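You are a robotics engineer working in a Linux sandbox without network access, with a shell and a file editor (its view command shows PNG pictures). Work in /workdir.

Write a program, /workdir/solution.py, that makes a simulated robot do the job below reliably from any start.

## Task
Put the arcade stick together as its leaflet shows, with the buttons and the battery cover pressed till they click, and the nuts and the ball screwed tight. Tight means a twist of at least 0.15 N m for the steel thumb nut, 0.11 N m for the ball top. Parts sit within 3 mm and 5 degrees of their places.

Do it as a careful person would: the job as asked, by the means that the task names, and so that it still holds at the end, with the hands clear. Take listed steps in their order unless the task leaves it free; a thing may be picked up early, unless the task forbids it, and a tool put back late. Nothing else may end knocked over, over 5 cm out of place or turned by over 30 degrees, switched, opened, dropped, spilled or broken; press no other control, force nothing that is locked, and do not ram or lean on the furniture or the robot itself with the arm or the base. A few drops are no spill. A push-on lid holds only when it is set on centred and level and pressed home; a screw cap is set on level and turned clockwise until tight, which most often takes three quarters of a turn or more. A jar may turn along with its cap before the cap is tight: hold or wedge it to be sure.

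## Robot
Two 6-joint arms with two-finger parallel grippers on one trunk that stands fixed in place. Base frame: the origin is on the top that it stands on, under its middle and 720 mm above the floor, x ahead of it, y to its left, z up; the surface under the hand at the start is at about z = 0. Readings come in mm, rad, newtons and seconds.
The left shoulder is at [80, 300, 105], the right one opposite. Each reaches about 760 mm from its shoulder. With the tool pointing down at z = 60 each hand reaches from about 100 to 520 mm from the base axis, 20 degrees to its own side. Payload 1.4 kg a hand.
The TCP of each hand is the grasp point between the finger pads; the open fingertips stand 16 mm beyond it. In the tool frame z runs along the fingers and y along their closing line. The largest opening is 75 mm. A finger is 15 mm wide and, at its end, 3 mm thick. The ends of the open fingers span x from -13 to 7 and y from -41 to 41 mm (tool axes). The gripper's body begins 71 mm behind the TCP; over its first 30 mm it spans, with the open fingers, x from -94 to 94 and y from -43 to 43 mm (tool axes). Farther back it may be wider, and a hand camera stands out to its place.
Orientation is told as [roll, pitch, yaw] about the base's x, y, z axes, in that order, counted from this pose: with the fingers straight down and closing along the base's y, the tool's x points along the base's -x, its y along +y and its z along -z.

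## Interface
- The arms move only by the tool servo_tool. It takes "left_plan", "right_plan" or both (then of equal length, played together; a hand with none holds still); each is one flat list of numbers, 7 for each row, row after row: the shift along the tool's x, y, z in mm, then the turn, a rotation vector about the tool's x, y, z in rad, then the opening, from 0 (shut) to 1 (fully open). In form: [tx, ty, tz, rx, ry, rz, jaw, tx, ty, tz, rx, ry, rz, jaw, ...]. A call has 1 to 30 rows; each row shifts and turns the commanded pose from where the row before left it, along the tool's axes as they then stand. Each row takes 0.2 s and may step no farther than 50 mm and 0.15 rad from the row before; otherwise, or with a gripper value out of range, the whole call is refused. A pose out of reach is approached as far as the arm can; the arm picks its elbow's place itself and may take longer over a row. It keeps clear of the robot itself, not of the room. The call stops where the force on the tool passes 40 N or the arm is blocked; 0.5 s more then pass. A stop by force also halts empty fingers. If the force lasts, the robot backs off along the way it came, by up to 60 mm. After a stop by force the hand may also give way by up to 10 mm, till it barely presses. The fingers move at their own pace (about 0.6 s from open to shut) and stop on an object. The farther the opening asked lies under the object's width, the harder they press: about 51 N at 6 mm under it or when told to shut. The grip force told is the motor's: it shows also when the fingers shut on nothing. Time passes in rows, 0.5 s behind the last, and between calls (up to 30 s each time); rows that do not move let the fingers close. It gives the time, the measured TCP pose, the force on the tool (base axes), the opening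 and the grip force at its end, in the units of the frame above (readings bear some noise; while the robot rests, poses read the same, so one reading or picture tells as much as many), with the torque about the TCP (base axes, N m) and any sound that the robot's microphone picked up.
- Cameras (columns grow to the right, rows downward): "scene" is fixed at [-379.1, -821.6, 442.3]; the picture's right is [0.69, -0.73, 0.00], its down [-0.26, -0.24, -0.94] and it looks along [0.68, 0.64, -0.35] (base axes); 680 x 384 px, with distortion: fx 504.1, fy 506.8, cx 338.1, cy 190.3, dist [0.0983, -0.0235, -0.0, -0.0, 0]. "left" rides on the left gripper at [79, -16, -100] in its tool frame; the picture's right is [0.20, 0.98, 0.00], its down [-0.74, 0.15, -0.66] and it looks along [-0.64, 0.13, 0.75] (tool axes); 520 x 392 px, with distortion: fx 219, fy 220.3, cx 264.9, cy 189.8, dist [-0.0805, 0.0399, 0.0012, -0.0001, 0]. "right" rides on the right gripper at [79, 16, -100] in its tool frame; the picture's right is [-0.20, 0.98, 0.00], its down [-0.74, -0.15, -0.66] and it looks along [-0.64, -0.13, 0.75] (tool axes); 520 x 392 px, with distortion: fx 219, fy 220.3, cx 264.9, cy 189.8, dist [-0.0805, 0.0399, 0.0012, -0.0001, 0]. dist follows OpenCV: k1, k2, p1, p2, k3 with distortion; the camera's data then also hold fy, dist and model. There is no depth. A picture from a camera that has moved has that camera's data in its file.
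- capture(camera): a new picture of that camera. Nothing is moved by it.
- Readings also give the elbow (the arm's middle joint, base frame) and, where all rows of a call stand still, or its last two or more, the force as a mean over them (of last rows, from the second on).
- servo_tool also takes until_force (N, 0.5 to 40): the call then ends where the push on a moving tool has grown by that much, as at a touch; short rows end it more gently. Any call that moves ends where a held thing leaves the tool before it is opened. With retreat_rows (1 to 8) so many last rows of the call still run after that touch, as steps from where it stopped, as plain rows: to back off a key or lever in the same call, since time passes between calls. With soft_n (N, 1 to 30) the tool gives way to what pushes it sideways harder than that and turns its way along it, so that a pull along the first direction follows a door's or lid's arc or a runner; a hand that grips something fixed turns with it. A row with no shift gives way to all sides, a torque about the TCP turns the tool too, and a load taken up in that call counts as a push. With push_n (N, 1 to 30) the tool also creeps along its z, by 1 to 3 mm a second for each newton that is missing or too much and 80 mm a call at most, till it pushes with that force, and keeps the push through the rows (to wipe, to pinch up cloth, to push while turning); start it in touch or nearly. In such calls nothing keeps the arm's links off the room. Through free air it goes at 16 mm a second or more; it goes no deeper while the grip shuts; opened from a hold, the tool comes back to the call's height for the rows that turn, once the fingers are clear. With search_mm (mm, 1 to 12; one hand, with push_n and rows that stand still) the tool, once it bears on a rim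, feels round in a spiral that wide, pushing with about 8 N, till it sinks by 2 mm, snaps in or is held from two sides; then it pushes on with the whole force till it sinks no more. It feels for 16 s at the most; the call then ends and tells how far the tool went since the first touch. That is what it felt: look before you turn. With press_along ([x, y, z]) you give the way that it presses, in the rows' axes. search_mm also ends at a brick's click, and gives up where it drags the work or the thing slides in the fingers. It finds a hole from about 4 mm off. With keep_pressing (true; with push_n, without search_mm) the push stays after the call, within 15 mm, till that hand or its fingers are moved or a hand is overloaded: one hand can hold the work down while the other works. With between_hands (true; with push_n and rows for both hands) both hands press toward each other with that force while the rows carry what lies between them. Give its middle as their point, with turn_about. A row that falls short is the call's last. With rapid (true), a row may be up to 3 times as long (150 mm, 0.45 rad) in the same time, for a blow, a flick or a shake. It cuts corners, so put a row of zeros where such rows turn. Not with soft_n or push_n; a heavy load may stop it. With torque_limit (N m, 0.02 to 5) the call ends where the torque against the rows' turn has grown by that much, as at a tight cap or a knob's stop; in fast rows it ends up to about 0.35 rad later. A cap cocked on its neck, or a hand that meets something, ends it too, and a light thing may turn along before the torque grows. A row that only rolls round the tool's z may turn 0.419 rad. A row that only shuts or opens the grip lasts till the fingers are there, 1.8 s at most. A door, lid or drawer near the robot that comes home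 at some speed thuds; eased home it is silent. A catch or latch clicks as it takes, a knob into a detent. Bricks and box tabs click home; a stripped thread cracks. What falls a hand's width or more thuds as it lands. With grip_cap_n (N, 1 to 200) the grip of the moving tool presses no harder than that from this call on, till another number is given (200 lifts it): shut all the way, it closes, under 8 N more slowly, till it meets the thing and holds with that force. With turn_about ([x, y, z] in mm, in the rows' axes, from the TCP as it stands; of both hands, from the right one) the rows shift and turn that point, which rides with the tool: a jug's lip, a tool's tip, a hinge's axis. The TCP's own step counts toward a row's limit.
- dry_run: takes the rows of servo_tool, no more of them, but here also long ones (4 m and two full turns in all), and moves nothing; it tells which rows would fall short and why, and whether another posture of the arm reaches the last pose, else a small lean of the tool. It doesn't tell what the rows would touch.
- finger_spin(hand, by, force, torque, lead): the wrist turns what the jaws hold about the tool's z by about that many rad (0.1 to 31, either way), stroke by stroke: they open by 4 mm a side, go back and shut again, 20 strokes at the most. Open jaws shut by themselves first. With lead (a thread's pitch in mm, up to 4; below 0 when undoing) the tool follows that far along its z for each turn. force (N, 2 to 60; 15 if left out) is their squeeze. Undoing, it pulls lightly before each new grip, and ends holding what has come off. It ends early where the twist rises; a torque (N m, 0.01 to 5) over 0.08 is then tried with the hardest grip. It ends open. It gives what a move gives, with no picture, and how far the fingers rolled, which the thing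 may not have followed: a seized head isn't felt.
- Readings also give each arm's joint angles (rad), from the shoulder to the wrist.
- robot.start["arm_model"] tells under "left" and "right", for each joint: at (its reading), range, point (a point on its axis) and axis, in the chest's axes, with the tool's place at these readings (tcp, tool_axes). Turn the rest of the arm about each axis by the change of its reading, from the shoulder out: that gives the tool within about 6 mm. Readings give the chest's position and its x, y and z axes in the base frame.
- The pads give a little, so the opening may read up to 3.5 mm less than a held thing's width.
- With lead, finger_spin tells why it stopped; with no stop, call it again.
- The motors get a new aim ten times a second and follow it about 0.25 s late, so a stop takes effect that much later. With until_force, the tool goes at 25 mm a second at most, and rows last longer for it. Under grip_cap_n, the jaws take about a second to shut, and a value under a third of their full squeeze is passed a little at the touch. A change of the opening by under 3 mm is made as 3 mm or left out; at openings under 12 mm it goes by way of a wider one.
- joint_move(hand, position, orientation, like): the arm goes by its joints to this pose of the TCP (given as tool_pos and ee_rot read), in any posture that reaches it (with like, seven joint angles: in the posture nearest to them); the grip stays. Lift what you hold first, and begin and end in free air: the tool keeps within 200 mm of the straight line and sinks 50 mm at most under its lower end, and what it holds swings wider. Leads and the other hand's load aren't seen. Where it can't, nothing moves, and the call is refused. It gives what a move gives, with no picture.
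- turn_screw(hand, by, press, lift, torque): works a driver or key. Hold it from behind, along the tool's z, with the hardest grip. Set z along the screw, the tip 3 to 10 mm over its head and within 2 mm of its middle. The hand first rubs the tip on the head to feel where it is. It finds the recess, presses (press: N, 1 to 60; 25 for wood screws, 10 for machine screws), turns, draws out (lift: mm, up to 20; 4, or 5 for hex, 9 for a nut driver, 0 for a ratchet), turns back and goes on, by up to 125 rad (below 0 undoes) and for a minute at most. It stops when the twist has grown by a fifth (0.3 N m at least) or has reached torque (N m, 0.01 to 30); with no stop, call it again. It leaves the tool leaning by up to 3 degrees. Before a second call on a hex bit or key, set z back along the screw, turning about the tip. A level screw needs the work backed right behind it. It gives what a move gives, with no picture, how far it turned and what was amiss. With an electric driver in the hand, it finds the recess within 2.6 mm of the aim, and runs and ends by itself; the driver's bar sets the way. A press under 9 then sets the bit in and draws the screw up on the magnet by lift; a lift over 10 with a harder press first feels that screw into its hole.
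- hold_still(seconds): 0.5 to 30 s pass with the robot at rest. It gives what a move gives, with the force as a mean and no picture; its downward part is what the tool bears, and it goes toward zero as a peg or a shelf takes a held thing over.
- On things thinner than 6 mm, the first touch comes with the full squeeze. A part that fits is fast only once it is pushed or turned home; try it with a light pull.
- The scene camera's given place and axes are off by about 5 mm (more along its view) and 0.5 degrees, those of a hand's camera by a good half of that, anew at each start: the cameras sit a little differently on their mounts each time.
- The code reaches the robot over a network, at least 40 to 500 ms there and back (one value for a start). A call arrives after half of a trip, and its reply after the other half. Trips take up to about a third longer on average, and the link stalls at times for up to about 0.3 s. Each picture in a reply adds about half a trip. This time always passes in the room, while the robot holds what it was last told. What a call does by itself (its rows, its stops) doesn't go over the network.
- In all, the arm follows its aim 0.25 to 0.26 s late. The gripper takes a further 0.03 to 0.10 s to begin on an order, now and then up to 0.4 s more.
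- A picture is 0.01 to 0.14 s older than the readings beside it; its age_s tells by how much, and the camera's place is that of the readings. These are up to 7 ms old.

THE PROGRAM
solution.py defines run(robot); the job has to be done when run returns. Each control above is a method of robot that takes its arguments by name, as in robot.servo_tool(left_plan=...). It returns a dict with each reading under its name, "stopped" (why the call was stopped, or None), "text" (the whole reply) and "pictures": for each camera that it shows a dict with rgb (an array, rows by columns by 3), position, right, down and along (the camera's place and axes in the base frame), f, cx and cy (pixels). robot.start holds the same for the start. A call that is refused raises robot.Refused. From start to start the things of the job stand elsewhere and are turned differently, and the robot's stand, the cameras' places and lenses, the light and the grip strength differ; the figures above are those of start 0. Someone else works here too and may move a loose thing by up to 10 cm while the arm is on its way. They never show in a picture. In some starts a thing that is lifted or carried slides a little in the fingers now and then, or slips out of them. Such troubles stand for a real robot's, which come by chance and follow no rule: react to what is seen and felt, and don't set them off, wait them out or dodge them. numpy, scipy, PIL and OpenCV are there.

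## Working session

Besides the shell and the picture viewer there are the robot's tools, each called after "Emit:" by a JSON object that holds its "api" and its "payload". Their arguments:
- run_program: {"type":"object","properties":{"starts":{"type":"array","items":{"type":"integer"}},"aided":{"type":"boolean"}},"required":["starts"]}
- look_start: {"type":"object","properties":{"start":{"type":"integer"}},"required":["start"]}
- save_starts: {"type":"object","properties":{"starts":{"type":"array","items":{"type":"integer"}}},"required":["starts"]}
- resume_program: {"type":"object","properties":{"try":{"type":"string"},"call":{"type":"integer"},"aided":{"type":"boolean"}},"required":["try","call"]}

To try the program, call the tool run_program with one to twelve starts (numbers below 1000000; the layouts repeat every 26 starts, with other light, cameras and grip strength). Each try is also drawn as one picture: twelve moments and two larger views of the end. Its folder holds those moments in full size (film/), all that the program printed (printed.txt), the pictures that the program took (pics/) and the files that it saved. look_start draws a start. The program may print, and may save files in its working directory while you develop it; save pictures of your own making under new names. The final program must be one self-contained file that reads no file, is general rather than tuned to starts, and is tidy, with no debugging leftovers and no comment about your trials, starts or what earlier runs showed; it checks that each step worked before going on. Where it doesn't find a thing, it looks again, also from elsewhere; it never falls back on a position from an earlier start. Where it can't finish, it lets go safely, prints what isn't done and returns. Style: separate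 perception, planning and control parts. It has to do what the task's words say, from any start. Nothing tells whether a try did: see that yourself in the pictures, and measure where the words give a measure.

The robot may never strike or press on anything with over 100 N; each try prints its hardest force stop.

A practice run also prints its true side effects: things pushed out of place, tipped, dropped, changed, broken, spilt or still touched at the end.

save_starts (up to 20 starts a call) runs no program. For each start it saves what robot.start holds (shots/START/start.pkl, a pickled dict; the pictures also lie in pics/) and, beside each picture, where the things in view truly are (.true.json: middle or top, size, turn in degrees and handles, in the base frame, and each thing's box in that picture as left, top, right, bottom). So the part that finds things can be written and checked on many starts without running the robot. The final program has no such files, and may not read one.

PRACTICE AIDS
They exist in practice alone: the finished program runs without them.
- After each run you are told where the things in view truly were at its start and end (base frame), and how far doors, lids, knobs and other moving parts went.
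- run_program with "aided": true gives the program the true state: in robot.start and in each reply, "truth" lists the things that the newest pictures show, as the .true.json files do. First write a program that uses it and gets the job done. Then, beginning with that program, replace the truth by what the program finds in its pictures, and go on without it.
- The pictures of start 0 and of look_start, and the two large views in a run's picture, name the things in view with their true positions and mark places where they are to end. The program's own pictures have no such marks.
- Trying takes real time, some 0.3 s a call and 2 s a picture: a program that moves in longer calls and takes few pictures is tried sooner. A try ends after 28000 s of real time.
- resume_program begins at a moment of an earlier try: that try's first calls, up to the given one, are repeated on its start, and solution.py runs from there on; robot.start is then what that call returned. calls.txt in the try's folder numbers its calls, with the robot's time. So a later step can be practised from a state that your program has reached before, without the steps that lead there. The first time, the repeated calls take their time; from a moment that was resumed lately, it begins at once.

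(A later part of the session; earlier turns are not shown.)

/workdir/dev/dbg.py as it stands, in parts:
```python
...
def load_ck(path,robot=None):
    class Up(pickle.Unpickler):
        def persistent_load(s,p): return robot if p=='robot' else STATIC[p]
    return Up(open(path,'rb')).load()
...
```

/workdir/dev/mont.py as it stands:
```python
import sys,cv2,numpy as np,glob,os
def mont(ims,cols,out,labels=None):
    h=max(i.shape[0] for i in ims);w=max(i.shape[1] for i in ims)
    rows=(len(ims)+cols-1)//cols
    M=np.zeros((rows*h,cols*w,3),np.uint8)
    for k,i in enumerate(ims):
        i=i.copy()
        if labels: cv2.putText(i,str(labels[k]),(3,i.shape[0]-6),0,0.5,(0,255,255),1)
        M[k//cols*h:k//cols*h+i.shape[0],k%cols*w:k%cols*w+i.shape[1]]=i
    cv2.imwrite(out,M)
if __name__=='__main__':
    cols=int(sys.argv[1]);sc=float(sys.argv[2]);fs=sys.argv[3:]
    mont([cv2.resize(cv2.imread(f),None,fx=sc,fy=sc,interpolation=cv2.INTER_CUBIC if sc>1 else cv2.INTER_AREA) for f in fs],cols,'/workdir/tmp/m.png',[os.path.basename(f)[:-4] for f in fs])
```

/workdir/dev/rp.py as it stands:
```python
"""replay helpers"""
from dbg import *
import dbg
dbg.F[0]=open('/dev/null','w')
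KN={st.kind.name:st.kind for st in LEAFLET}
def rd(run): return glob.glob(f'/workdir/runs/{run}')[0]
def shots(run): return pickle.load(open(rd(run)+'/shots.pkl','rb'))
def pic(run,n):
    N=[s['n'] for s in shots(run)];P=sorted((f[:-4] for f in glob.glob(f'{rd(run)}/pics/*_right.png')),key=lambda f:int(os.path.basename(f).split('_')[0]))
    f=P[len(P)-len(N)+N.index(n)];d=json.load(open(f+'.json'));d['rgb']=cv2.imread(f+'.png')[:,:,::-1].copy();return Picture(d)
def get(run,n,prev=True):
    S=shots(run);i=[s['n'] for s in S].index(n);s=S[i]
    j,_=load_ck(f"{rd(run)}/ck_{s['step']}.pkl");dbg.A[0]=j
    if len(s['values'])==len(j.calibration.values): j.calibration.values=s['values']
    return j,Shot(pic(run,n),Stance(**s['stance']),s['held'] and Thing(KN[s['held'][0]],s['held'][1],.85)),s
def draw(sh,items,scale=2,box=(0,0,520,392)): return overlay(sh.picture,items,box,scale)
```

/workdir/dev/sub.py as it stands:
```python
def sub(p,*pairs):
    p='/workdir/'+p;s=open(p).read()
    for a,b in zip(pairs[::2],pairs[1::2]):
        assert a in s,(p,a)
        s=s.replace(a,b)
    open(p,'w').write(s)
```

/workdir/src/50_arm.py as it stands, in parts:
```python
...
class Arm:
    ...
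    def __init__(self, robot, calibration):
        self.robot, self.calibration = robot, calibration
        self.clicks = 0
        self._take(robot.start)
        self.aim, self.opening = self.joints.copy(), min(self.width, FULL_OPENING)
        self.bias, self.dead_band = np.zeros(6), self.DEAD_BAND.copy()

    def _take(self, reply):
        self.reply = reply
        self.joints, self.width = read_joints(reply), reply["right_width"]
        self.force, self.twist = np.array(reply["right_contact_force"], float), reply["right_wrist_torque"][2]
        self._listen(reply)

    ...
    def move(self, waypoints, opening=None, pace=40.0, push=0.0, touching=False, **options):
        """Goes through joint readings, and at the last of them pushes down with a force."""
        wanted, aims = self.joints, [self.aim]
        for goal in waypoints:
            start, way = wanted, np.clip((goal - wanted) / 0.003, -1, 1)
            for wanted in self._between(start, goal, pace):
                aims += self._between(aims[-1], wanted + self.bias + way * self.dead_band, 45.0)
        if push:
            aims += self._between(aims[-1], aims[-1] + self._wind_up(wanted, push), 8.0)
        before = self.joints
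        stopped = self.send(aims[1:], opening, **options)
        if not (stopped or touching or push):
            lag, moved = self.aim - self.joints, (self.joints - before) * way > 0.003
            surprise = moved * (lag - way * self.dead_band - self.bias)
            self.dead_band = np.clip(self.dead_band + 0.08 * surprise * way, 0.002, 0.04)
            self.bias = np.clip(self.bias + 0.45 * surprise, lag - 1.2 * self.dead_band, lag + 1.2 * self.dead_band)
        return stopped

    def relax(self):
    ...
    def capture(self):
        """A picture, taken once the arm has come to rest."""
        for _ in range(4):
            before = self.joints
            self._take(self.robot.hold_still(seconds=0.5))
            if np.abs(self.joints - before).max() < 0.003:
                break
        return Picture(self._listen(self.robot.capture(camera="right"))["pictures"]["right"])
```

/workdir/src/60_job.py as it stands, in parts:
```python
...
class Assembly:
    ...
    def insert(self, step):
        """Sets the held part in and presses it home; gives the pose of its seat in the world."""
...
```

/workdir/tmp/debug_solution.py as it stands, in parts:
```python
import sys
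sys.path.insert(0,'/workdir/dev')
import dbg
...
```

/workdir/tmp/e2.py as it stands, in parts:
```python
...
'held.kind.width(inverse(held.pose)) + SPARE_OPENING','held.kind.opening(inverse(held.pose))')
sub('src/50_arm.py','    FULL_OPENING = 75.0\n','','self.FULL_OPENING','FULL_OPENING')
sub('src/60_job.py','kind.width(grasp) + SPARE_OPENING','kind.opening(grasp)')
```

```bash
cd /workdir; grep -l "arm was stopped" runs/036*/debug.txt runs/035*/debug.txt; f=$(grep -l "arm was stopped" runs/036*/debug.txt | head -1); n=$(grep -n "arm was stopped" $f | head -1 | cut -d: -f1); sed -n "$((n-22)),$((n+8))p" $f | cut -c1-220; cat dev/lib.py | head -60; cat dev/sm.py
```

```text
runs/036_start17/debug.txt
runs/036_start19/debug.txt
runs/035_start36/debug.txt
  shot #360
  case [ 0.04  1.63  0.15  0.06 -0.01  0.04] places 1
  held same
    #361 t453 n2 tcp [ 214.6 -242.8   93.4] y27 F [-5.6  0.1 13.6] Mz 0.01 w 24.0 g 38.7 part [-0.5 -0.5 12.3]  
    #362 t454 n3 tcp [ 205.9 -244.4   82.7] y27 F [-5.9 -0.5  9.1] Mz -0.08 w 24.0 g 38.0 part [  1.7 -10.5   1.6]  
    #363 t456 n4 tcp [ 206.6 -244.7   82.6] y26 F [-8.2 -0.6  8. ] Mz -0.06 w 24.0 g 38.8 part [ 2.1 -9.8  1.6]  
    #364 t457 n4 tcp [ 207.1 -245.    82.9] y27 F [-10.3  -0.6   3.5] Mz -0.05 w 24.0 g 38.7 part [ 2.3 -9.2  1.8]  
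    #365 t459 n4 tcp [ 207.7 -245.    82.9] y26 F [-10.9  -1.    1.9] Mz 0.02 w 24.0 g 38.0 part [ 2.3 -8.6  1.8]  
  settled 9.6 -2.3
    #366 t460 n4 tcp [ 208.  -244.9   82.2] y26 F [-11.4  -1.   13. ] Mz -0.04 w 24.0 g 38.8 part [ 2.3 -8.3  1.2]  
  feel_in False
    #367 t461 n2 tcp [ 259.6 -235.1   95.3] y27 F [-2.   0.  -2.6] Mz 0.0 w 24.0 g 38.4  
  shot #372
  case [ 1.11  0.64 -0.08  0.01 -0.07  0.03] places 1
  held same
    #373 t468 n10 tcp [ 262.  -240.3   92.5] y27 F [ 2.6 -1.   4.9] Mz -0.04 w 24.0 g 39.0  
    #374 t472 n16 tcp [ 259.8 -239.9   91.9] y27 F [ 8.  -1.6 10. ] Mz 0.0 w 24.0 g 38.8  
    #375 t476 n16 tcp [ 245.8 -245.6   91. ] y26 F [10.7 -3.2 10.9] Mz -0.04 w 24.0 g 39.3  
    #376 t479 n12 tcp [ 244.6 -246.    90.5] y26 F [11.8 -2.5 12.3] Mz -0.11 w 24.0 g 39.2  
    #377 t482 n12 tcp [ 244.  -246.6   90.5] y26 F [10.9 -2.6 13.7] Mz -0.15 w 24.0 g 38.6  
  settled 30.1 5.6
    #378 t483 n9 tcp [ 243.5 -246.    90.4] y26 F [11.5 -2.  13. ] Mz -0.16 w 24.0 g 39.1  ["right hand out of reach, approached as far as the arm can: row 2 (row 2: the arm would meet the robot's body; short by 3.0 mm a
  TROUBLE the arm was stopped (out of reach)
  may_pass False #379 r 161 None
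  may_pass False #380 r 160 None
  may_pass False #381 r 160 None
  may_pass False #382 r 162 None
  may_pass False #383 r 159 None
  may_pass False #384 r 161 None
  may_pass False #385 r 162 None
  may_pass False #386 r 159 None
import glob,pickle,json,sys,os
for _f in sorted(glob.glob('/workdir/src/*.py')):
    exec(compile(open(_f).read(),_f,'exec'),globals())
from mont import mont
np.set_printoptions(precision=2,suppress=True,linewidth=200)
def overlay(pic,items,box=None,scale=4,gamma=.7):
    """items: list of (pixels,colour)"""
    allp=np.vstack([i[0] for i in items]) if items else None
    if box is None:
        c=(allp.min(0)+allp.max(0))/2;h=max(np.ptp(allp,axis=0).max()/2+8,10);box=(c[0]-h,c[1]-h,c[0]+h,c[1]+h);scale=scale*75/(2*h)
    W=int((box[2]-box[0])*scale);H=int((box[3]-box[1])*scale)
    M=np.array([[scale,0,-box[0]*scale],[0,scale,-box[1]*scale]],float)
    im=cv2.warpAffine((255*(pic.rgb[:,:,::-1]/255.)**gamma).astype(np.uint8),M,(W,H),flags=cv2.INTER_CUBIC)
    for p,col in items:
        for u in p@M[:,:2].T+M[:,2]: cv2.circle(im,(int(u[0]*16),int(u[1]*16)),16,col,-1,cv2.LINE_AA,4)
    return im
def truth_of(st):
    T={}
    for c in ('scene','left','right'):
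        for t in json.load(open(f'/workdir/shots/{st%26}/pics/000_{c}.true.json'))['things']: T[(t['name'],tuple(t['centre']))]=t
    return list(T.values())
import sys,re,glob
verbose='-v' in sys.argv
for run in [a for a in sys.argv[1:] if a[0]!='-']:
  for d in sorted(glob.glob(f'/workdir/runs/{run}*'),key=lambda d:int(d.split('start')[1])):
    T=open(d+'/debug.txt').read();parts=re.split(r'^=== ',T,flags=re.M)
    print(d.split('/')[-1],'end t',re.findall(r' t(\d+) n',T)[-1],'survey',re.findall(r'stock (\d+ / \d+)',parts[0])[-1:], *re.findall(r'TROUBLE.*',parts[0]))
    for p in parts[1:]:
        L=p.split('\n');o=L[0].split(' t ')[0][:16].ljust(16);flag=False
        g=re.findall(r'grasp at (\[.*?\]) roll (\S+) lean (\S+) clear (\S+)',p)
        if g: o+=' r%s l%s c%s'%g[-1][1:]
        if len(g)>2: o+=f' PLANS{len(g)}';flag=True
        m=re.findall(r'grasped (\[.*?\]) axis .*?\] (\S+)',p);o+=''.join(' g'+x[1] for x in m)
        for i,l in enumerate(L):
            if 'feel_in' in l:
                k=i-1
                while k>0 and L[k].startswith('    #'): k-=1
                o+=' set(%s) in%s%d'%(L[k].split('settled ')[-1],'' if 'True' in l else 'FAIL',i-k-1);flag|=i-k-1>1
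                pp=re.search(r'part (\[.*?\])',L[i-1]);o+=' '+(re.sub(r'\s+',' ',pp[1]) if pp else '')
        s=[l for l in L if 'snap' in l]
        if s: o+=' snap F%s z%s'%(re.search(r'F \[.*?(\S+)\s*\]',s[0])[1],(re.search(r'part \[.*?(\S+)\s*\]',s[0]) or [0,'?'])[1])
        o+=''.join(' turns'+x for x in re.findall(r'  turns (\S+)',p))
        n=p.count('torque_limit')
        if n: o+=f" strokes {n} stops {p.count('torque grew')} Mz {max(map(float,re.findall(r'Mz (\S+)',p)))}"
        for key in ('GAVEUP','DRAG','comes_off False','SETDOWN','may_pass False','SLID','NEW','LOST','TROUBLE','short','heard: [^s]','case None','left the tool','passed its limit'):
            x=re.findall(key+r'.{0,38}',p)
            if x: o+=f' |{len(x)}x {x[0]}';flag=True
        pl=re.findall(r'places (\d+)',p)
        if len(set(pl))>1: o+=' CASEMOVED';flag=True
        if flag or verbose: print('  ',o)
```

```bash
cd /workdir; f=runs/036_start17/debug.txt; n=$(grep -n "#360" $f | head -1 | cut -d: -f1); sed -n "$((n-50)),$((n+2))p" $f | cut -c1-200; echo; f=runs/036_start19/debug.txt; n=$(grep -n "arm was stopped" $f | head -1 | cut -d: -f1); sed -n "$((n-16)),$((n+3))p" $f | cut -c1-200
```

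```text
    #313 t393 n1 tcp [ 242.6 -289.   152.2] y-33 F [1.3 0.5 1. ] Mz 0.04 w 0.0 g 0.0  
CHECKPOINT ck_7 call 313
  shot #315
    #316 t398 n12 tcp [ 248.5 -257.5  150.2] y-96 F [ 0.4 -1.2  1.1] Mz 0.02 w 0.0 g 0.0  
  shot #318
    #319 t402 n12 tcp [ 223.8 -265.   149.7] y-46 F [ 0.4  0.6 -0.2] Mz -0.03 w 0.0 g 0.1  
  shot #321
    #322 t406 n13 tcp [ 215.3 -288.3  149.2] y3 F [ 0.4 -2.   1. ] Mz -0.03 w 0.0 g 0.0  
  shot #324
    #325 t411 n14 tcp [ 227.6 -313.4  150.1] y54 F [ 0.7 -0.2  0.7] Mz 0.01 w 0.0 g 0.1  
  shot #327
    #328 t415 n12 tcp [ 251.6 -317.6  150.6] y103 F [ 0.8 -0.1  0. ] Mz 0.0 w 0.0 g 0.1  
  shot #330
=== 8 orange button t 415.9
CHECKPOINT ck_8 call 331
  grasp at [ 427. -368.] roll -50 lean -0 clear 25 strain 0.0 r 373 foot inf skew 0 off [0. 0.] 
    #332 t422 n25 tcp [ 425.8 -364.9  150.5] y-59 F [-1.6 -0.3 -1.3] Mz 0.03 w 38.1 g 0.1  
  shot #334
  stock 8 / 8 orange button d [0.1 0.9];
  grasp at [ 427. -367.] roll -50 lean -0 clear 25 strain 0.0 r 373 foot inf skew 0 off [0. 0.] 
    #335 t426 n6 tcp [ 428.  -367.2   54.2] y-60 F [ 1.2 -0.8  1.2] Mz -0.05 w 38.1 g 0.1  
  shot #337
  stock 8 / 8 orange button d [-0.1 -1.2];
    #338 t428 n2 tcp [ 427.2 -367.    44.6] y-60 F [0.4 0.7 1. ] Mz -0.01 w 38.1 g 0.0  
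  settled 0.9 0.3
    #339 t429 n2 tcp [ 427.3 -365.6   34.9] y-60 F [-0.6 -0.1  0.2] Mz 0.01 w 38.1 g 0.0  
    #340 t430 n1 tcp [ 427.2 -366.5   35.1] y-60 F [ 1.2  0.3 -0.1] Mz 0.0 w 38.1 g 0.0  
  settled 1.4 -0.2
    #341 t431 n1 tcp [ 427.7 -366.8   35. ] y-60 F [ 1.5  0.  -0.6] Mz 0.01 w 24.0 g 38.2 {'grip_cap_n': 40.0} 
  shot #343
  grasped [ 0.08 -0.1  35.09] axis [ 0. -0.] 1.00
    #344 t434 n3 tcp [ 425.7 -364.9   44.4] y-60 F [-1.8 -0.4 -1.4] Mz 0.03 w 24.0 g 39.0  
  may_pass True #345 r 160 None
    #346 t438 n19 tcp [ 217.8 -239.2  152.2] y27 F [ 1.5  1.3 -0.3] Mz 0.0 w 24.0 g 38.8 part [-4.8  2.8 71.1]  
  shot #348
  case [-0.04 -0.76  0.03 -0.01 -0.01  0.1 ] places 1
  held same
    #349 t441 n4 tcp [ 211.3 -241.6   94.2] y27 F [-1.2  0.8  3.8] Mz 0.05 w 24.0 g 39.1 part [-1.7 -4.2 13.1]  
  shot #351
  case [-0.35  0.1   0.1   0.    0.02  0.09] places 1
  held same
    #352 t443 n2 tcp [ 205.3 -245.6   85. ] y27 F [-1.2  0.5  1.3] Mz 0.03 w 24.0 g 38.6 part [  3.3 -11.1   4. ]  
    #353 t445 n4 tcp [ 206.1 -244.9   87.1] y26 F [-2.3 -1.2  0.9] Mz 0.01 w 24.0 g 38.0 part [ 2.2 -9.7  6. ]  
    #354 t446 n4 tcp [ 206.1 -244.5   85.4] y27 F [-4.6 -0.5  2.6] Mz 0.03 w 24.0 g 38.6 part [  2.  -10.2   4.4]  
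    #355 t447 n3 tcp [ 206.7 -244.3   86.4] y27 F [-4.5  0.8  1.9] Mz -0.01 w 24.0 g 38.5 part [ 1.6 -9.3  5.3]  
    #356 t448 n3 tcp [ 206.5 -243.7   84.8] y27 F [-5.6 -1.2  3.3] Mz 0.02 w 24.0 g 38.6 part [ 1.1 -9.8  3.8]  
  settled 9.2 -0.3
    #357 t450 n4 tcp [ 205.9 -244.8   82.4] y27 F [-5.9 -0.5 14.6] Mz -0.04 w 24.0 g 38.6 part [  2.2 -10.1   1.3]  
  feel_in False
    #358 t451 n2 tcp [ 213.3 -242.5   93.3] y27 F [-3.6 -1.   5.6] Mz -0.01 w 24.0 g 38.6 part [-0.8 -2.  12.3]  
  shot #360
  case [ 0.04  1.63  0.15  0.06 -0.01  0.04] places 1
  held same

    #149 t241 n3 tcp [ 320.5 -260.6   92.7] y2 F [-1.  -0.4 22.5] Mz 0.01 w 18.0 g 33.9 part [ 0.6  1.1 11. ]  
    #150 t243 n3 tcp [ 320.6 -260.9   91.5] y2 F [-1.3 -0.5 25.5] Mz -0.05 w 18.0 g 33.8 part [0.8 0.7 9.8]  
  settled 0.9 5.9
    #151 t245 n6 tcp [ 318.3 -260.9   87.8] y2 F [ 2.1 -0.3 35.5] Mz 0.0 w 18.0 g 33.8 part [ 0.8 -1.6  6.2]  
  feel_in False
    #152 t246 n1 tcp [ 321.2 -261.1   92.5] y2 F [-0.6 -0.6 20.7] Mz -0.03 w 18.0 g 34.0 part [ 1.1  1.  10.8]  
  shot #154
  case [ 0.27 -0.44 -0.69  0.03  0.02  0.22] places 1
  held same
    #155 t249 n1 tcp [ 318.7 -260.7   91.2] y2 F [ 2.2 -1.  25.8] Mz 0.01 w 18.0 g 34.2 part [ 0.8 -1.3  9.6]  
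    #156 t250 n3 tcp [ 318.5 -260.6   88.7] y2 F [ 1.4 -0.1 29.7] Mz -0.04 w 18.0 g 34.2 part [ 0.6 -1.8  7. ]  
    #157 t251 n2 tcp [ 318.3 -260.9   88.2] y2 F [ 0.9 -0.7 30.6] Mz -0.01 w 18.0 g 33.7 part [ 1.  -2.   6.6]  
    #158 t252 n2 tcp [ 318.3 -260.8   88. ] y2 F [ 1.3  0.  32. ] Mz 0.02 w 18.0 g 33.9 part [ 0.7 -1.9  6.4]  
    #159 t254 n2 tcp [ 318.3 -260.8   88. ] y2 F [ 1.4 -0.5 32.6] Mz -0.06 w 18.2 g 33.9 part [ 0.8 -1.9  6.3]  
  settled 1.9 3.0
    #160 t255 n6 tcp [ 313.4 -261.5   95. ] y2 F [0.  0.  0.9] Mz 0.02 w 18.2 g 34.4 part [ 1.2 -7.1 13.3]  ['stops so far: 1, the hardest at 40 N', 'stopped in row 5 (right hand): the force on the to
  TROUBLE the arm was stopped (stopped in row 5 (right hand): the force on the tool passed its limit at 40 N (the readings are from after the stop); the commanded pose is now the measured one)
    #161 t257 n4 tcp [ 328.1 -259.3  139.4] y2 F [1.4 0.  1.1] Mz 0.0 w 18.2 g 34.1 part [-0.4  8.6 57.7]  ['stops so far: 1, the hardest at 40 N']
  shot #163
  case [-0.24  0.18 -0.04  0.   -0.01  0.08] places 1
```

```bash
cd /workdir; cat > dev/t36.py <<'E'
import re,glob,numpy as np,sys
for d in sorted(glob.glob('/workdir/runs/03[45]_*')):
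    L=open(d+'/debug.txt').read().split('\n');F=[];M=[]
    for i,l in enumerate(L):
        if l.startswith('  settled') or l.startswith('  shot'):
            k=i-1
            if L[k].startswith('    #'):
                f=np.array(re.search(r'F \[(.*?)\]',L[k])[1].split(),float);F.append(np.linalg.norm(f))
            if l.startswith('  settled'): M.append(np.hypot(*map(float,l.split()[1:3])))
    if M: print(d[-11:],len(F),np.percentile(F,[50,90,99,100]).round(1),'miss',np.percentile(M,[50,90,99,100]).round(1))
E
python3 dev/t36.py
```

```text
/034_start1 25 [1.7 2.5 3.  3. ] miss [0.9 1.2 1.3 1.3]
035_start27 192 [ 1.5  3.3  9.3 15.8] miss [1.  1.7 2.7 2.9]
035_start29 191 [1.7 3.4 5.  5.7] miss [1.  1.8 2.8 3.9]
035_start31 191 [1.8 3.2 5.1 5.4] miss [1.  1.6 2.6 2.9]
035_start32 183 [1.6 2.9 5.  5.2] miss [0.9 1.8 2.6 2.7]
035_start33 187 [1.7 3.8 7.  7.7] miss [1.  1.8 5.6 9.2]
035_start35 217 [1.6 3.  4.7 5. ] miss [1.  1.5 2.9 3.2]
035_start36 117 [1.6 3.6 5.1 5.8] miss [1.1 1.9 2.7 2.7]
035_start37 190 [1.5 3.  4.  5.8] miss [1.  1.7 2.4 3.3]
035_start38 200 [1.6 3.2 5.1 5.2] miss [1.  1.6 2.2 2.5]
035_start42 196 [1.5 3.3 4.4 5. ] miss [1.  1.8 2.5 3.3]
035_start44 233 [1.5 3.1 5.7 6.6] miss [1.1 1.6 2.2 2.6]
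035_start50 199 [1.8 3.2 5.  6.7] miss [1.1 1.9 3.8 5.2]
```

```bash
cd /workdir; python3 - <<'E'
import re,numpy as np
for r in ('035_start27','035_start33','035_start50'):
    L=open(f'/workdir/runs/{r}/debug.txt').read().split('\n');step=''
    for i,l in enumerate(L):
        if l.startswith('==='): step=l
        if (l.startswith('  settled') or l.startswith('  shot')) and L[i-1].startswith('    #'):
            f=np.linalg.norm(np.array(re.search(r'F \[(.*?)\]',L[i-1])[1].split(),float))
            m=np.hypot(*map(float,l.split()[1:3])) if 'settled' in l else 0
            if f>8 or m>3.6:
                print(r,step);print('\n'.join(x[:130] for x in L[i-5:i+1]))
E
```

```text
035_start27 === 1 battery cover t 112.8
    #155 t173 n12 tcp [507.7 -50.1 152.5] y-7 F [ 0.9 -0.3  0.7] Mz 0.03 w 74.5 g 0.0  
  shot #156
  stock 15 / 15 battery cover d [0. 0.];
  grasp at [516. -47.] roll -37 lean 40 clear -4 strain 0.0 r 516 foot inf skew 15 off [-0. -1.] AWKWARD
    #157 t175 n6 tcp [519.  -33.4  91.9] y-8 F [-6.5  0.4 14.4] Mz -0.03 w 74.5 g 0.0  
  shot #158
035_start27 === 1 battery cover t 112.8
    #159 t182 n23 tcp [ 462.5 -143.3  111.5] y131 F [-0.8 -0.4  0.4] Mz 0.01 w 56.7 g 0.0  
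  shot #160
  stock 15 / 15 battery cover d [0. 0.];
  grasp at [ 466. -140.] roll 109 lean -16 clear -2 strain 0.0 r 436 foot inf skew 15 off [-1.  0.] AWKWARD
    #161 t184 n7 tcp [ 460.3 -142.3   41.8] y132 F [1.7 3.1 9.6] Mz -0.09 w 56.7 g 0.0  
  shot #162
035_start27 === 1 battery cover t 112.8
  shot #165
  stock 15 / 15 battery cover d [6.5 3.5];
  TROUBLE the hand finds no way to a place
  DRAG [ 494. -231.] [-55.53 -42.61] roll -119 tilt 16
    #166 t204 n9 tcp [ 494.5 -236.9   47.3] y-110 F [-1.7 -2.   8.8] Mz 0.03 w 0.0 g 0.0  
  shot #167
035_start33 === 12 thumb nut t 758.0
    #501 t802 n1 tcp [465.3  -6.3  22. ] y30 F [2.3 1.7 0.5] Mz 0.02 w 34.9 g 0.1  
    #502 t804 n2 tcp [468.   -4.2  28.2] y30 F [-4.4 -3.1 -2.3] Mz 0.01 w 34.9 g 0.0  
    #503 t805 n1 tcp [466.2  -5.   29.6] y30 F [1.4 0.7 0.4] Mz 0.08 w 34.9 g 0.2  
    #504 t806 n1 tcp [466.1  -5.8  24. ] y30 F [0.9 1.9 1. ] Mz 0.0 w 34.9 g 0.1  
    #505 t807 n2 tcp [468.3  -3.5  34.9] y30 F [-2.  -1.3 -1.3] Mz -0.02 w 34.9 g 0.1  
  settled 3.5 8.5
035_start33 === 13 shaft sleeve t 1076.2
    #612 t1090 n1 tcp [409.1  -7.8  48.5] y-60 F [2.7 2.5 0.2] Mz 0.0 w 28.6 g 0.0  
    #613 t1091 n1 tcp [409.4  -7.4  51.3] y-60 F [-2.1 -1.9 -0.9] Mz 0.08 w 28.6 g 0.0  
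    #614 t1092 n1 tcp [409.7  -7.4  51.3] y-60 F [-0.4 -0.6  0. ] Mz 0.01 w 28.6 g 0.0  
    #615 t1093 n1 tcp [408.8  -8.3  48.9] y-60 F [1.4 1.  0.1] Mz -0.02 w 28.6 g 0.1  
    #616 t1094 n1 tcp [410.   -7.1  52.5] y-60 F [-3.5 -1.9 -1.1] Mz 0.01 w 28.6 g 0.0  
  settled 2.5 3.7
035_start50 === 12 thumb nut t 673.9
    #500 t692 n1 tcp [383.6 -59.3  84.1] y42 F [1.4 1.8 0.5] Mz -0.01 w 21.6 g 36.5 part [ 0.2  0.5 21.4]  
    #501 t693 n1 tcp [383.1 -59.8  84.3] y42 F [ 1.5  1.4 -1.4] Mz -0.02 w 21.6 g 36.1 part [ 0.7 -0.  21.5]  
    #502 t694 n1 tcp [384.2 -58.8  85.5] y42 F [-1.2 -0.2 -1.7] Mz -0.02 w 21.6 g 36.7 part [-0.4  1.1 22.8]  
    #503 t694 n1 tcp [383.8 -58.5  85.7] y42 F [0.8 1.1 1. ] Mz 0.01 w 21.6 g 35.8 part [-0.6  0.7 22.9]  
    #504 t695 n1 tcp [381.1 -60.1  82.9] y42 F [-1.3 -1.1 -1.1] Mz -0.01 w 21.6 g 36.3 part [ 1.2 -2.1 20.2]  
  settled 2.3 -2.9
035_start50 === 12 thumb nut t 673.9
    #514 t713 n1 tcp [383.6 -58.6  68.4] y-78 F [ 0.7  0.2 -0.5] Mz 0.02 w 29.9 g 0.0  
    #515 t720 n28 tcp [385.6 -59.7  70.6] y124 F [0.6 0.6 0.8] Mz -0.06 w 29.9 g 0.1  
    #516 t721 n1 tcp [383.8 -60.5  66.9] y124 F [-0.4 -0.4 -0.4] Mz -0.02 w 29.9 g 0.0  
    #517 t721 n1 tcp [383.4 -60.5  67.3] y124 F [-1.8 -1.4 -1. ] Mz -0.03 w 29.9 g 0.1  
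    #518 t722 n1 tcp [385.8 -57.7  73.3] y124 F [-1.6 -0.5 -1.1] Mz 0.01 w 29.9 g 0.1  
  settled 2.8 4.4
```

```bash
cd /workdir; cat > dev/t37.py <<'E'
from rp import *
for d in sorted(glob.glob('/workdir/runs/035_*')):
    o=[]
    for k in (0,5,11,13,15):
        try: j,_=load_ck(f'{d}/ck_{k}.pkl');o.append(str((j.arm.dead_band*1e3).round().astype(int)))
        except FileNotFoundError: pass
    print(d[-11:],*o)
E
OMP_NUM_THREADS=1 python3 dev/t37.py; grep -n "=== 12" -A32 runs/035_start33/debug.txt | cut -c1-170
```

```text
035_start27 [ 5 12 11  9  6  6] [ 5 12 11 14  5  6] [ 3 11 10 10  5  6] [ 3 10 10 11  5  5] [ 2 15  9 12  5  5]
035_start29 [ 4 10 10  8  8  7] [ 4 12  8  8  8  6] [ 3 11  9  8  7  5] [ 2 10  8  7  8  4] [ 2 12 10  9  8  4]
035_start31 [ 6  9 10  8  6  7] [ 5 10  9  8  6  6] [ 5  9 10  9  6  4] [4 7 7 6 6 2] [4 8 9 9 6 2]
035_start32 [ 5  9  9 10  8  7] [ 5  9  8 11  8  7] [ 4  6  9 10  7  7] [ 4  7  7 10  7  5] [ 4  7  8 11  7  5]
035_start33 [ 4 10  9  9  7  7] [ 4 12  8  8  7  6] [ 3 13  8  9  7  6] [ 3 11  8  7  7  2] [ 4 14  8  9  7  2]
035_start35 [ 4  9 10 10  8  7] [ 3  8 12 11  8  6] [ 3 10  9 10  7  6] [ 3  7  8 11  7  3] [ 3  8  9 11  7  3]
035_start36 [ 4 10 10  7  7  7] [ 3 12  8  7  7  7]
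035_start37 [ 4 12 12  4  8  7] [4 9 7 8 8 6] [ 4  8 10  9  8  6] [2 8 8 6 6 5] [2 9 8 7 6 5]
035_start38 [ 6  9  9 10  8  8] [ 4 13  7  9  7  8] [ 3 11  9 12  7  6] [ 3 12  8  9  6  6] [ 2 11 10 10  6  6]
035_start42 [ 5 10 10  8  5  6] [ 4 11  6  6  5  5] [ 4 13  9  7  5  5] [ 4 11  8  6  4  5] [ 4 13 10  9  4  5]
035_start44 [ 4  8 10 10  7  6] [ 4  9  9 12  6  5] [ 4 11  8 10  6  4] [ 3  8  8 10  6  3] [ 3 10  8 11  6  3]
035_start50 [ 4 10  9  7  7  7] [ 4 12  9  8  7  7] [ 4 12  7  7  6  6] [ 4 14  4  6  6  4] [ 4 20  7  6  6  4]
715:=== 12 thumb nut t 758.0
716-CHECKPOINT ck_12 call 476
717-  grasp at [469.  -7.] roll -6 lean 16 clear 16 strain 0.9 r 500 foot inf skew 0 off [0. 0.] 
718-    #477 t763 n19 tcp [462.2  -4.8 147.9] y30 F [-3.7 -3.4 -2.6] Mz 0.01 w 35.4 g 0.0  
719-  shot #478
720-  stock 4 / 4 thumb nut d [-0.8  1.3]; ball top d [-3.4  1.5];
721-  grasp at [468.  -6.] roll -6 lean 16 clear 17 strain 0.9 r 500 foot inf skew 0 off [0. 0.] 
722-    #479 t766 n6 tcp [463.8  -2.4  35.4] y30 F [5.8 3.8 1.2] Mz 0.04 w 35.4 g 0.1  
723-  shot #480
724-  stock 2 / 4 NEW ball top [467. -94.] 0.66; LOST thumb nut; LOST shaft sleeve; LOST ball top;
725-    #481 t770 n10 tcp [328.7 -76.4 156.3] y20 F [1.8 0.7 1.2] Mz 0.02 w 0.0 g 35.4  
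726-  shot #482
727-  case [-1.39 -0.37 -0.09 -0.03  0.02  0.04] places 1
728-  stock 4 / 4 NEW thumb nut [469.  -6.] 0.95; NEW shaft sleeve [412. -10.] 0.97;
729-  grasp at [469.  -6.] roll -6 lean 16 clear 17 strain 1.0 r 501 foot inf skew 0 off [0. 0.] 
730-    #483 t773 n7 tcp [462.5  -4.7 153. ] y30 F [-5.1 -3.2 -3.3] Mz 0.0 w 34.9 g 0.1  
731-  shot #484
732-  stock 4 / 4 NEW thumb nut [483.   2.] 0.66; NEW ball top [704. -81.] 0.65; LOST ball top; LOST thumb nut;
733-  grasp at [483.   2.] roll 114 lean -16 clear 10 strain 1.0 r 519 foot inf skew 0 off [ 0. -0.] 
734-    #485 t778 n19 tcp [480.8   5.3 141.7] y149 F [-1.4 -1.1 -1.8] Mz -0.02 w 34.9 g 0.1  
735-  shot #486
736-  stock 4 / 4 thumb nut d [0. 0.];
737-  grasp at [483.   2.] roll 114 lean -16 clear 9 strain 1.0 r 519 foot inf skew 0 off [ 0. -0.] 
738-    #487 t781 n7 tcp [480.3   7.8  25.1] y151 F [4.1 3.1 0.4] Mz -0.03 w 34.9 g 0.1  
739-  shot #488
740-  stock 3 / 4 LOST thumb nut;
741-    #489 t787 n24 tcp [321.6 -79.6 158.7] y21 F [1.8 0.9 0.2] Mz 0.04 w 0.0 g 39.2  
742-  shot #490
743-  case [-0.7   0.33  0.07 -0.01 -0.02  0.  ] places 1
744-  stock 4 / 4 NEW thumb nut [470.  -6.] 0.98;
745-  grasp at [470.  -6.] roll -6 lean 16 clear 16 strain 1.1 r 501 foot inf skew 0 off [0. 0.] 
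746-    #491 t791 n7 tcp [463.6  -6.1 163.3] y29 F [-6.1 -3.2 -3.5] Mz -0.03 w 34.9 g 0.1  
747-  shot #492
```

```bash
cd /workdir; cp -r src tmp/src_036; cat > tmp/e1.py <<'E'
import sys;sys.path.insert(0,'/workdir/dev')
from sub import sub
sub('src/50_arm.py',
'''        self.bias, self.dead_band = np.zeros(6), self.DEAD_BAND.copy()
''','''        self.bias, self.dead_band = np.zeros(6), self.DEAD_BAND.copy()
        self.idle_force = 4.0   # what the force reads in free air
''',
'''        self.reply = reply
''','''        self.reply, self.rests = reply, False
''',
'''        if not (stopped or touching or push):
            lag, moved = self.aim - self.joints, (self.joints - before) * way > 0.003
            surprise = moved * (lag - way * self.dead_band - self.bias)
            self.dead_band = np.clip(self.dead_band + 0.08 * surprise * way, 0.002, 0.04)
            self.bias = np.clip(self.bias + 0.45 * surprise, lag - 1.2 * self.dead_band, lag + 1.2 * self.dead_band)
        return stopped
''','''        if stopped or touching or push:
            return stopped
        self.rest()
        force, usual = np.linalg.norm(self.force), self.idle_force
        self.idle_force += 0.1 * (force - usual)
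        if force > 8 + 2.5 * usual:
            return "something is in the way"
        lag, moved = self.aim - self.joints, (self.joints - before) * way > 0.003
        surprise = moved * (lag - way * self.dead_band - self.bias)
        self.dead_band = np.clip(self.dead_band + 0.08 * surprise * way, 0.002, 0.04)
        self.bias = np.clip(self.bias + 0.45 * surprise, lag - 1.2 * self.dead_band, lag + 1.2 * self.dead_band)
        return None

    def rest(self):
        """Waits till the arm has stopped swaying."""
        for _ in range(6):
            if not self.rests:
                before = self.joints
                self._take(self.robot.hold_still(seconds=0.5))
                self.rests = np.abs(self.joints - before).max() < 0.002
''',
'''        """A picture, taken once the arm has come to rest."""
        for _ in range(4):
            before = self.joints
            self._take(self.robot.hold_still(seconds=0.5))
            if np.abs(self.joints - before).max() < 0.003:
                break
''','''        self.rest()
''')
E
python3 tmp/e1.py; cat dev/sub.py; cp tmp/debug_solution.py solution.py; cat solution.py; cat runs/036_start17/calls.txt | sed -n 10,30p | cut -c1-150
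```

```text
def sub(p,*pairs):
    p='/workdir/'+p;s=open(p).read()
    for a,b in zip(pairs[::2],pairs[1::2]):
        assert a in s,(p,a)
        s=s.replace(a,b)
    open(p,'w').write(s)
import sys
sys.path.insert(0,'/workdir/dev')
import dbg
def run(robot): dbg.go(robot)
10 13.0 s capture
11 14.2 s servo_tool
12 15.3 s hold_still
13 15.3 s capture
14 16.8 s servo_tool
15 17.8 s hold_still
16 17.9 s capture
17 19.3 s servo_tool
18 20.3 s hold_still
19 20.4 s capture
20 22.0 s servo_tool
21 23.1 s hold_still
22 23.1 s capture
23 25.5 s servo_tool
24 26.6 s hold_still
25 26.7 s capture
26 29.1 s servo_tool
27 30.1 s hold_still
28 30.2 s capture
29 33.0 s servo_tool
30 34.1 s hold_still
```

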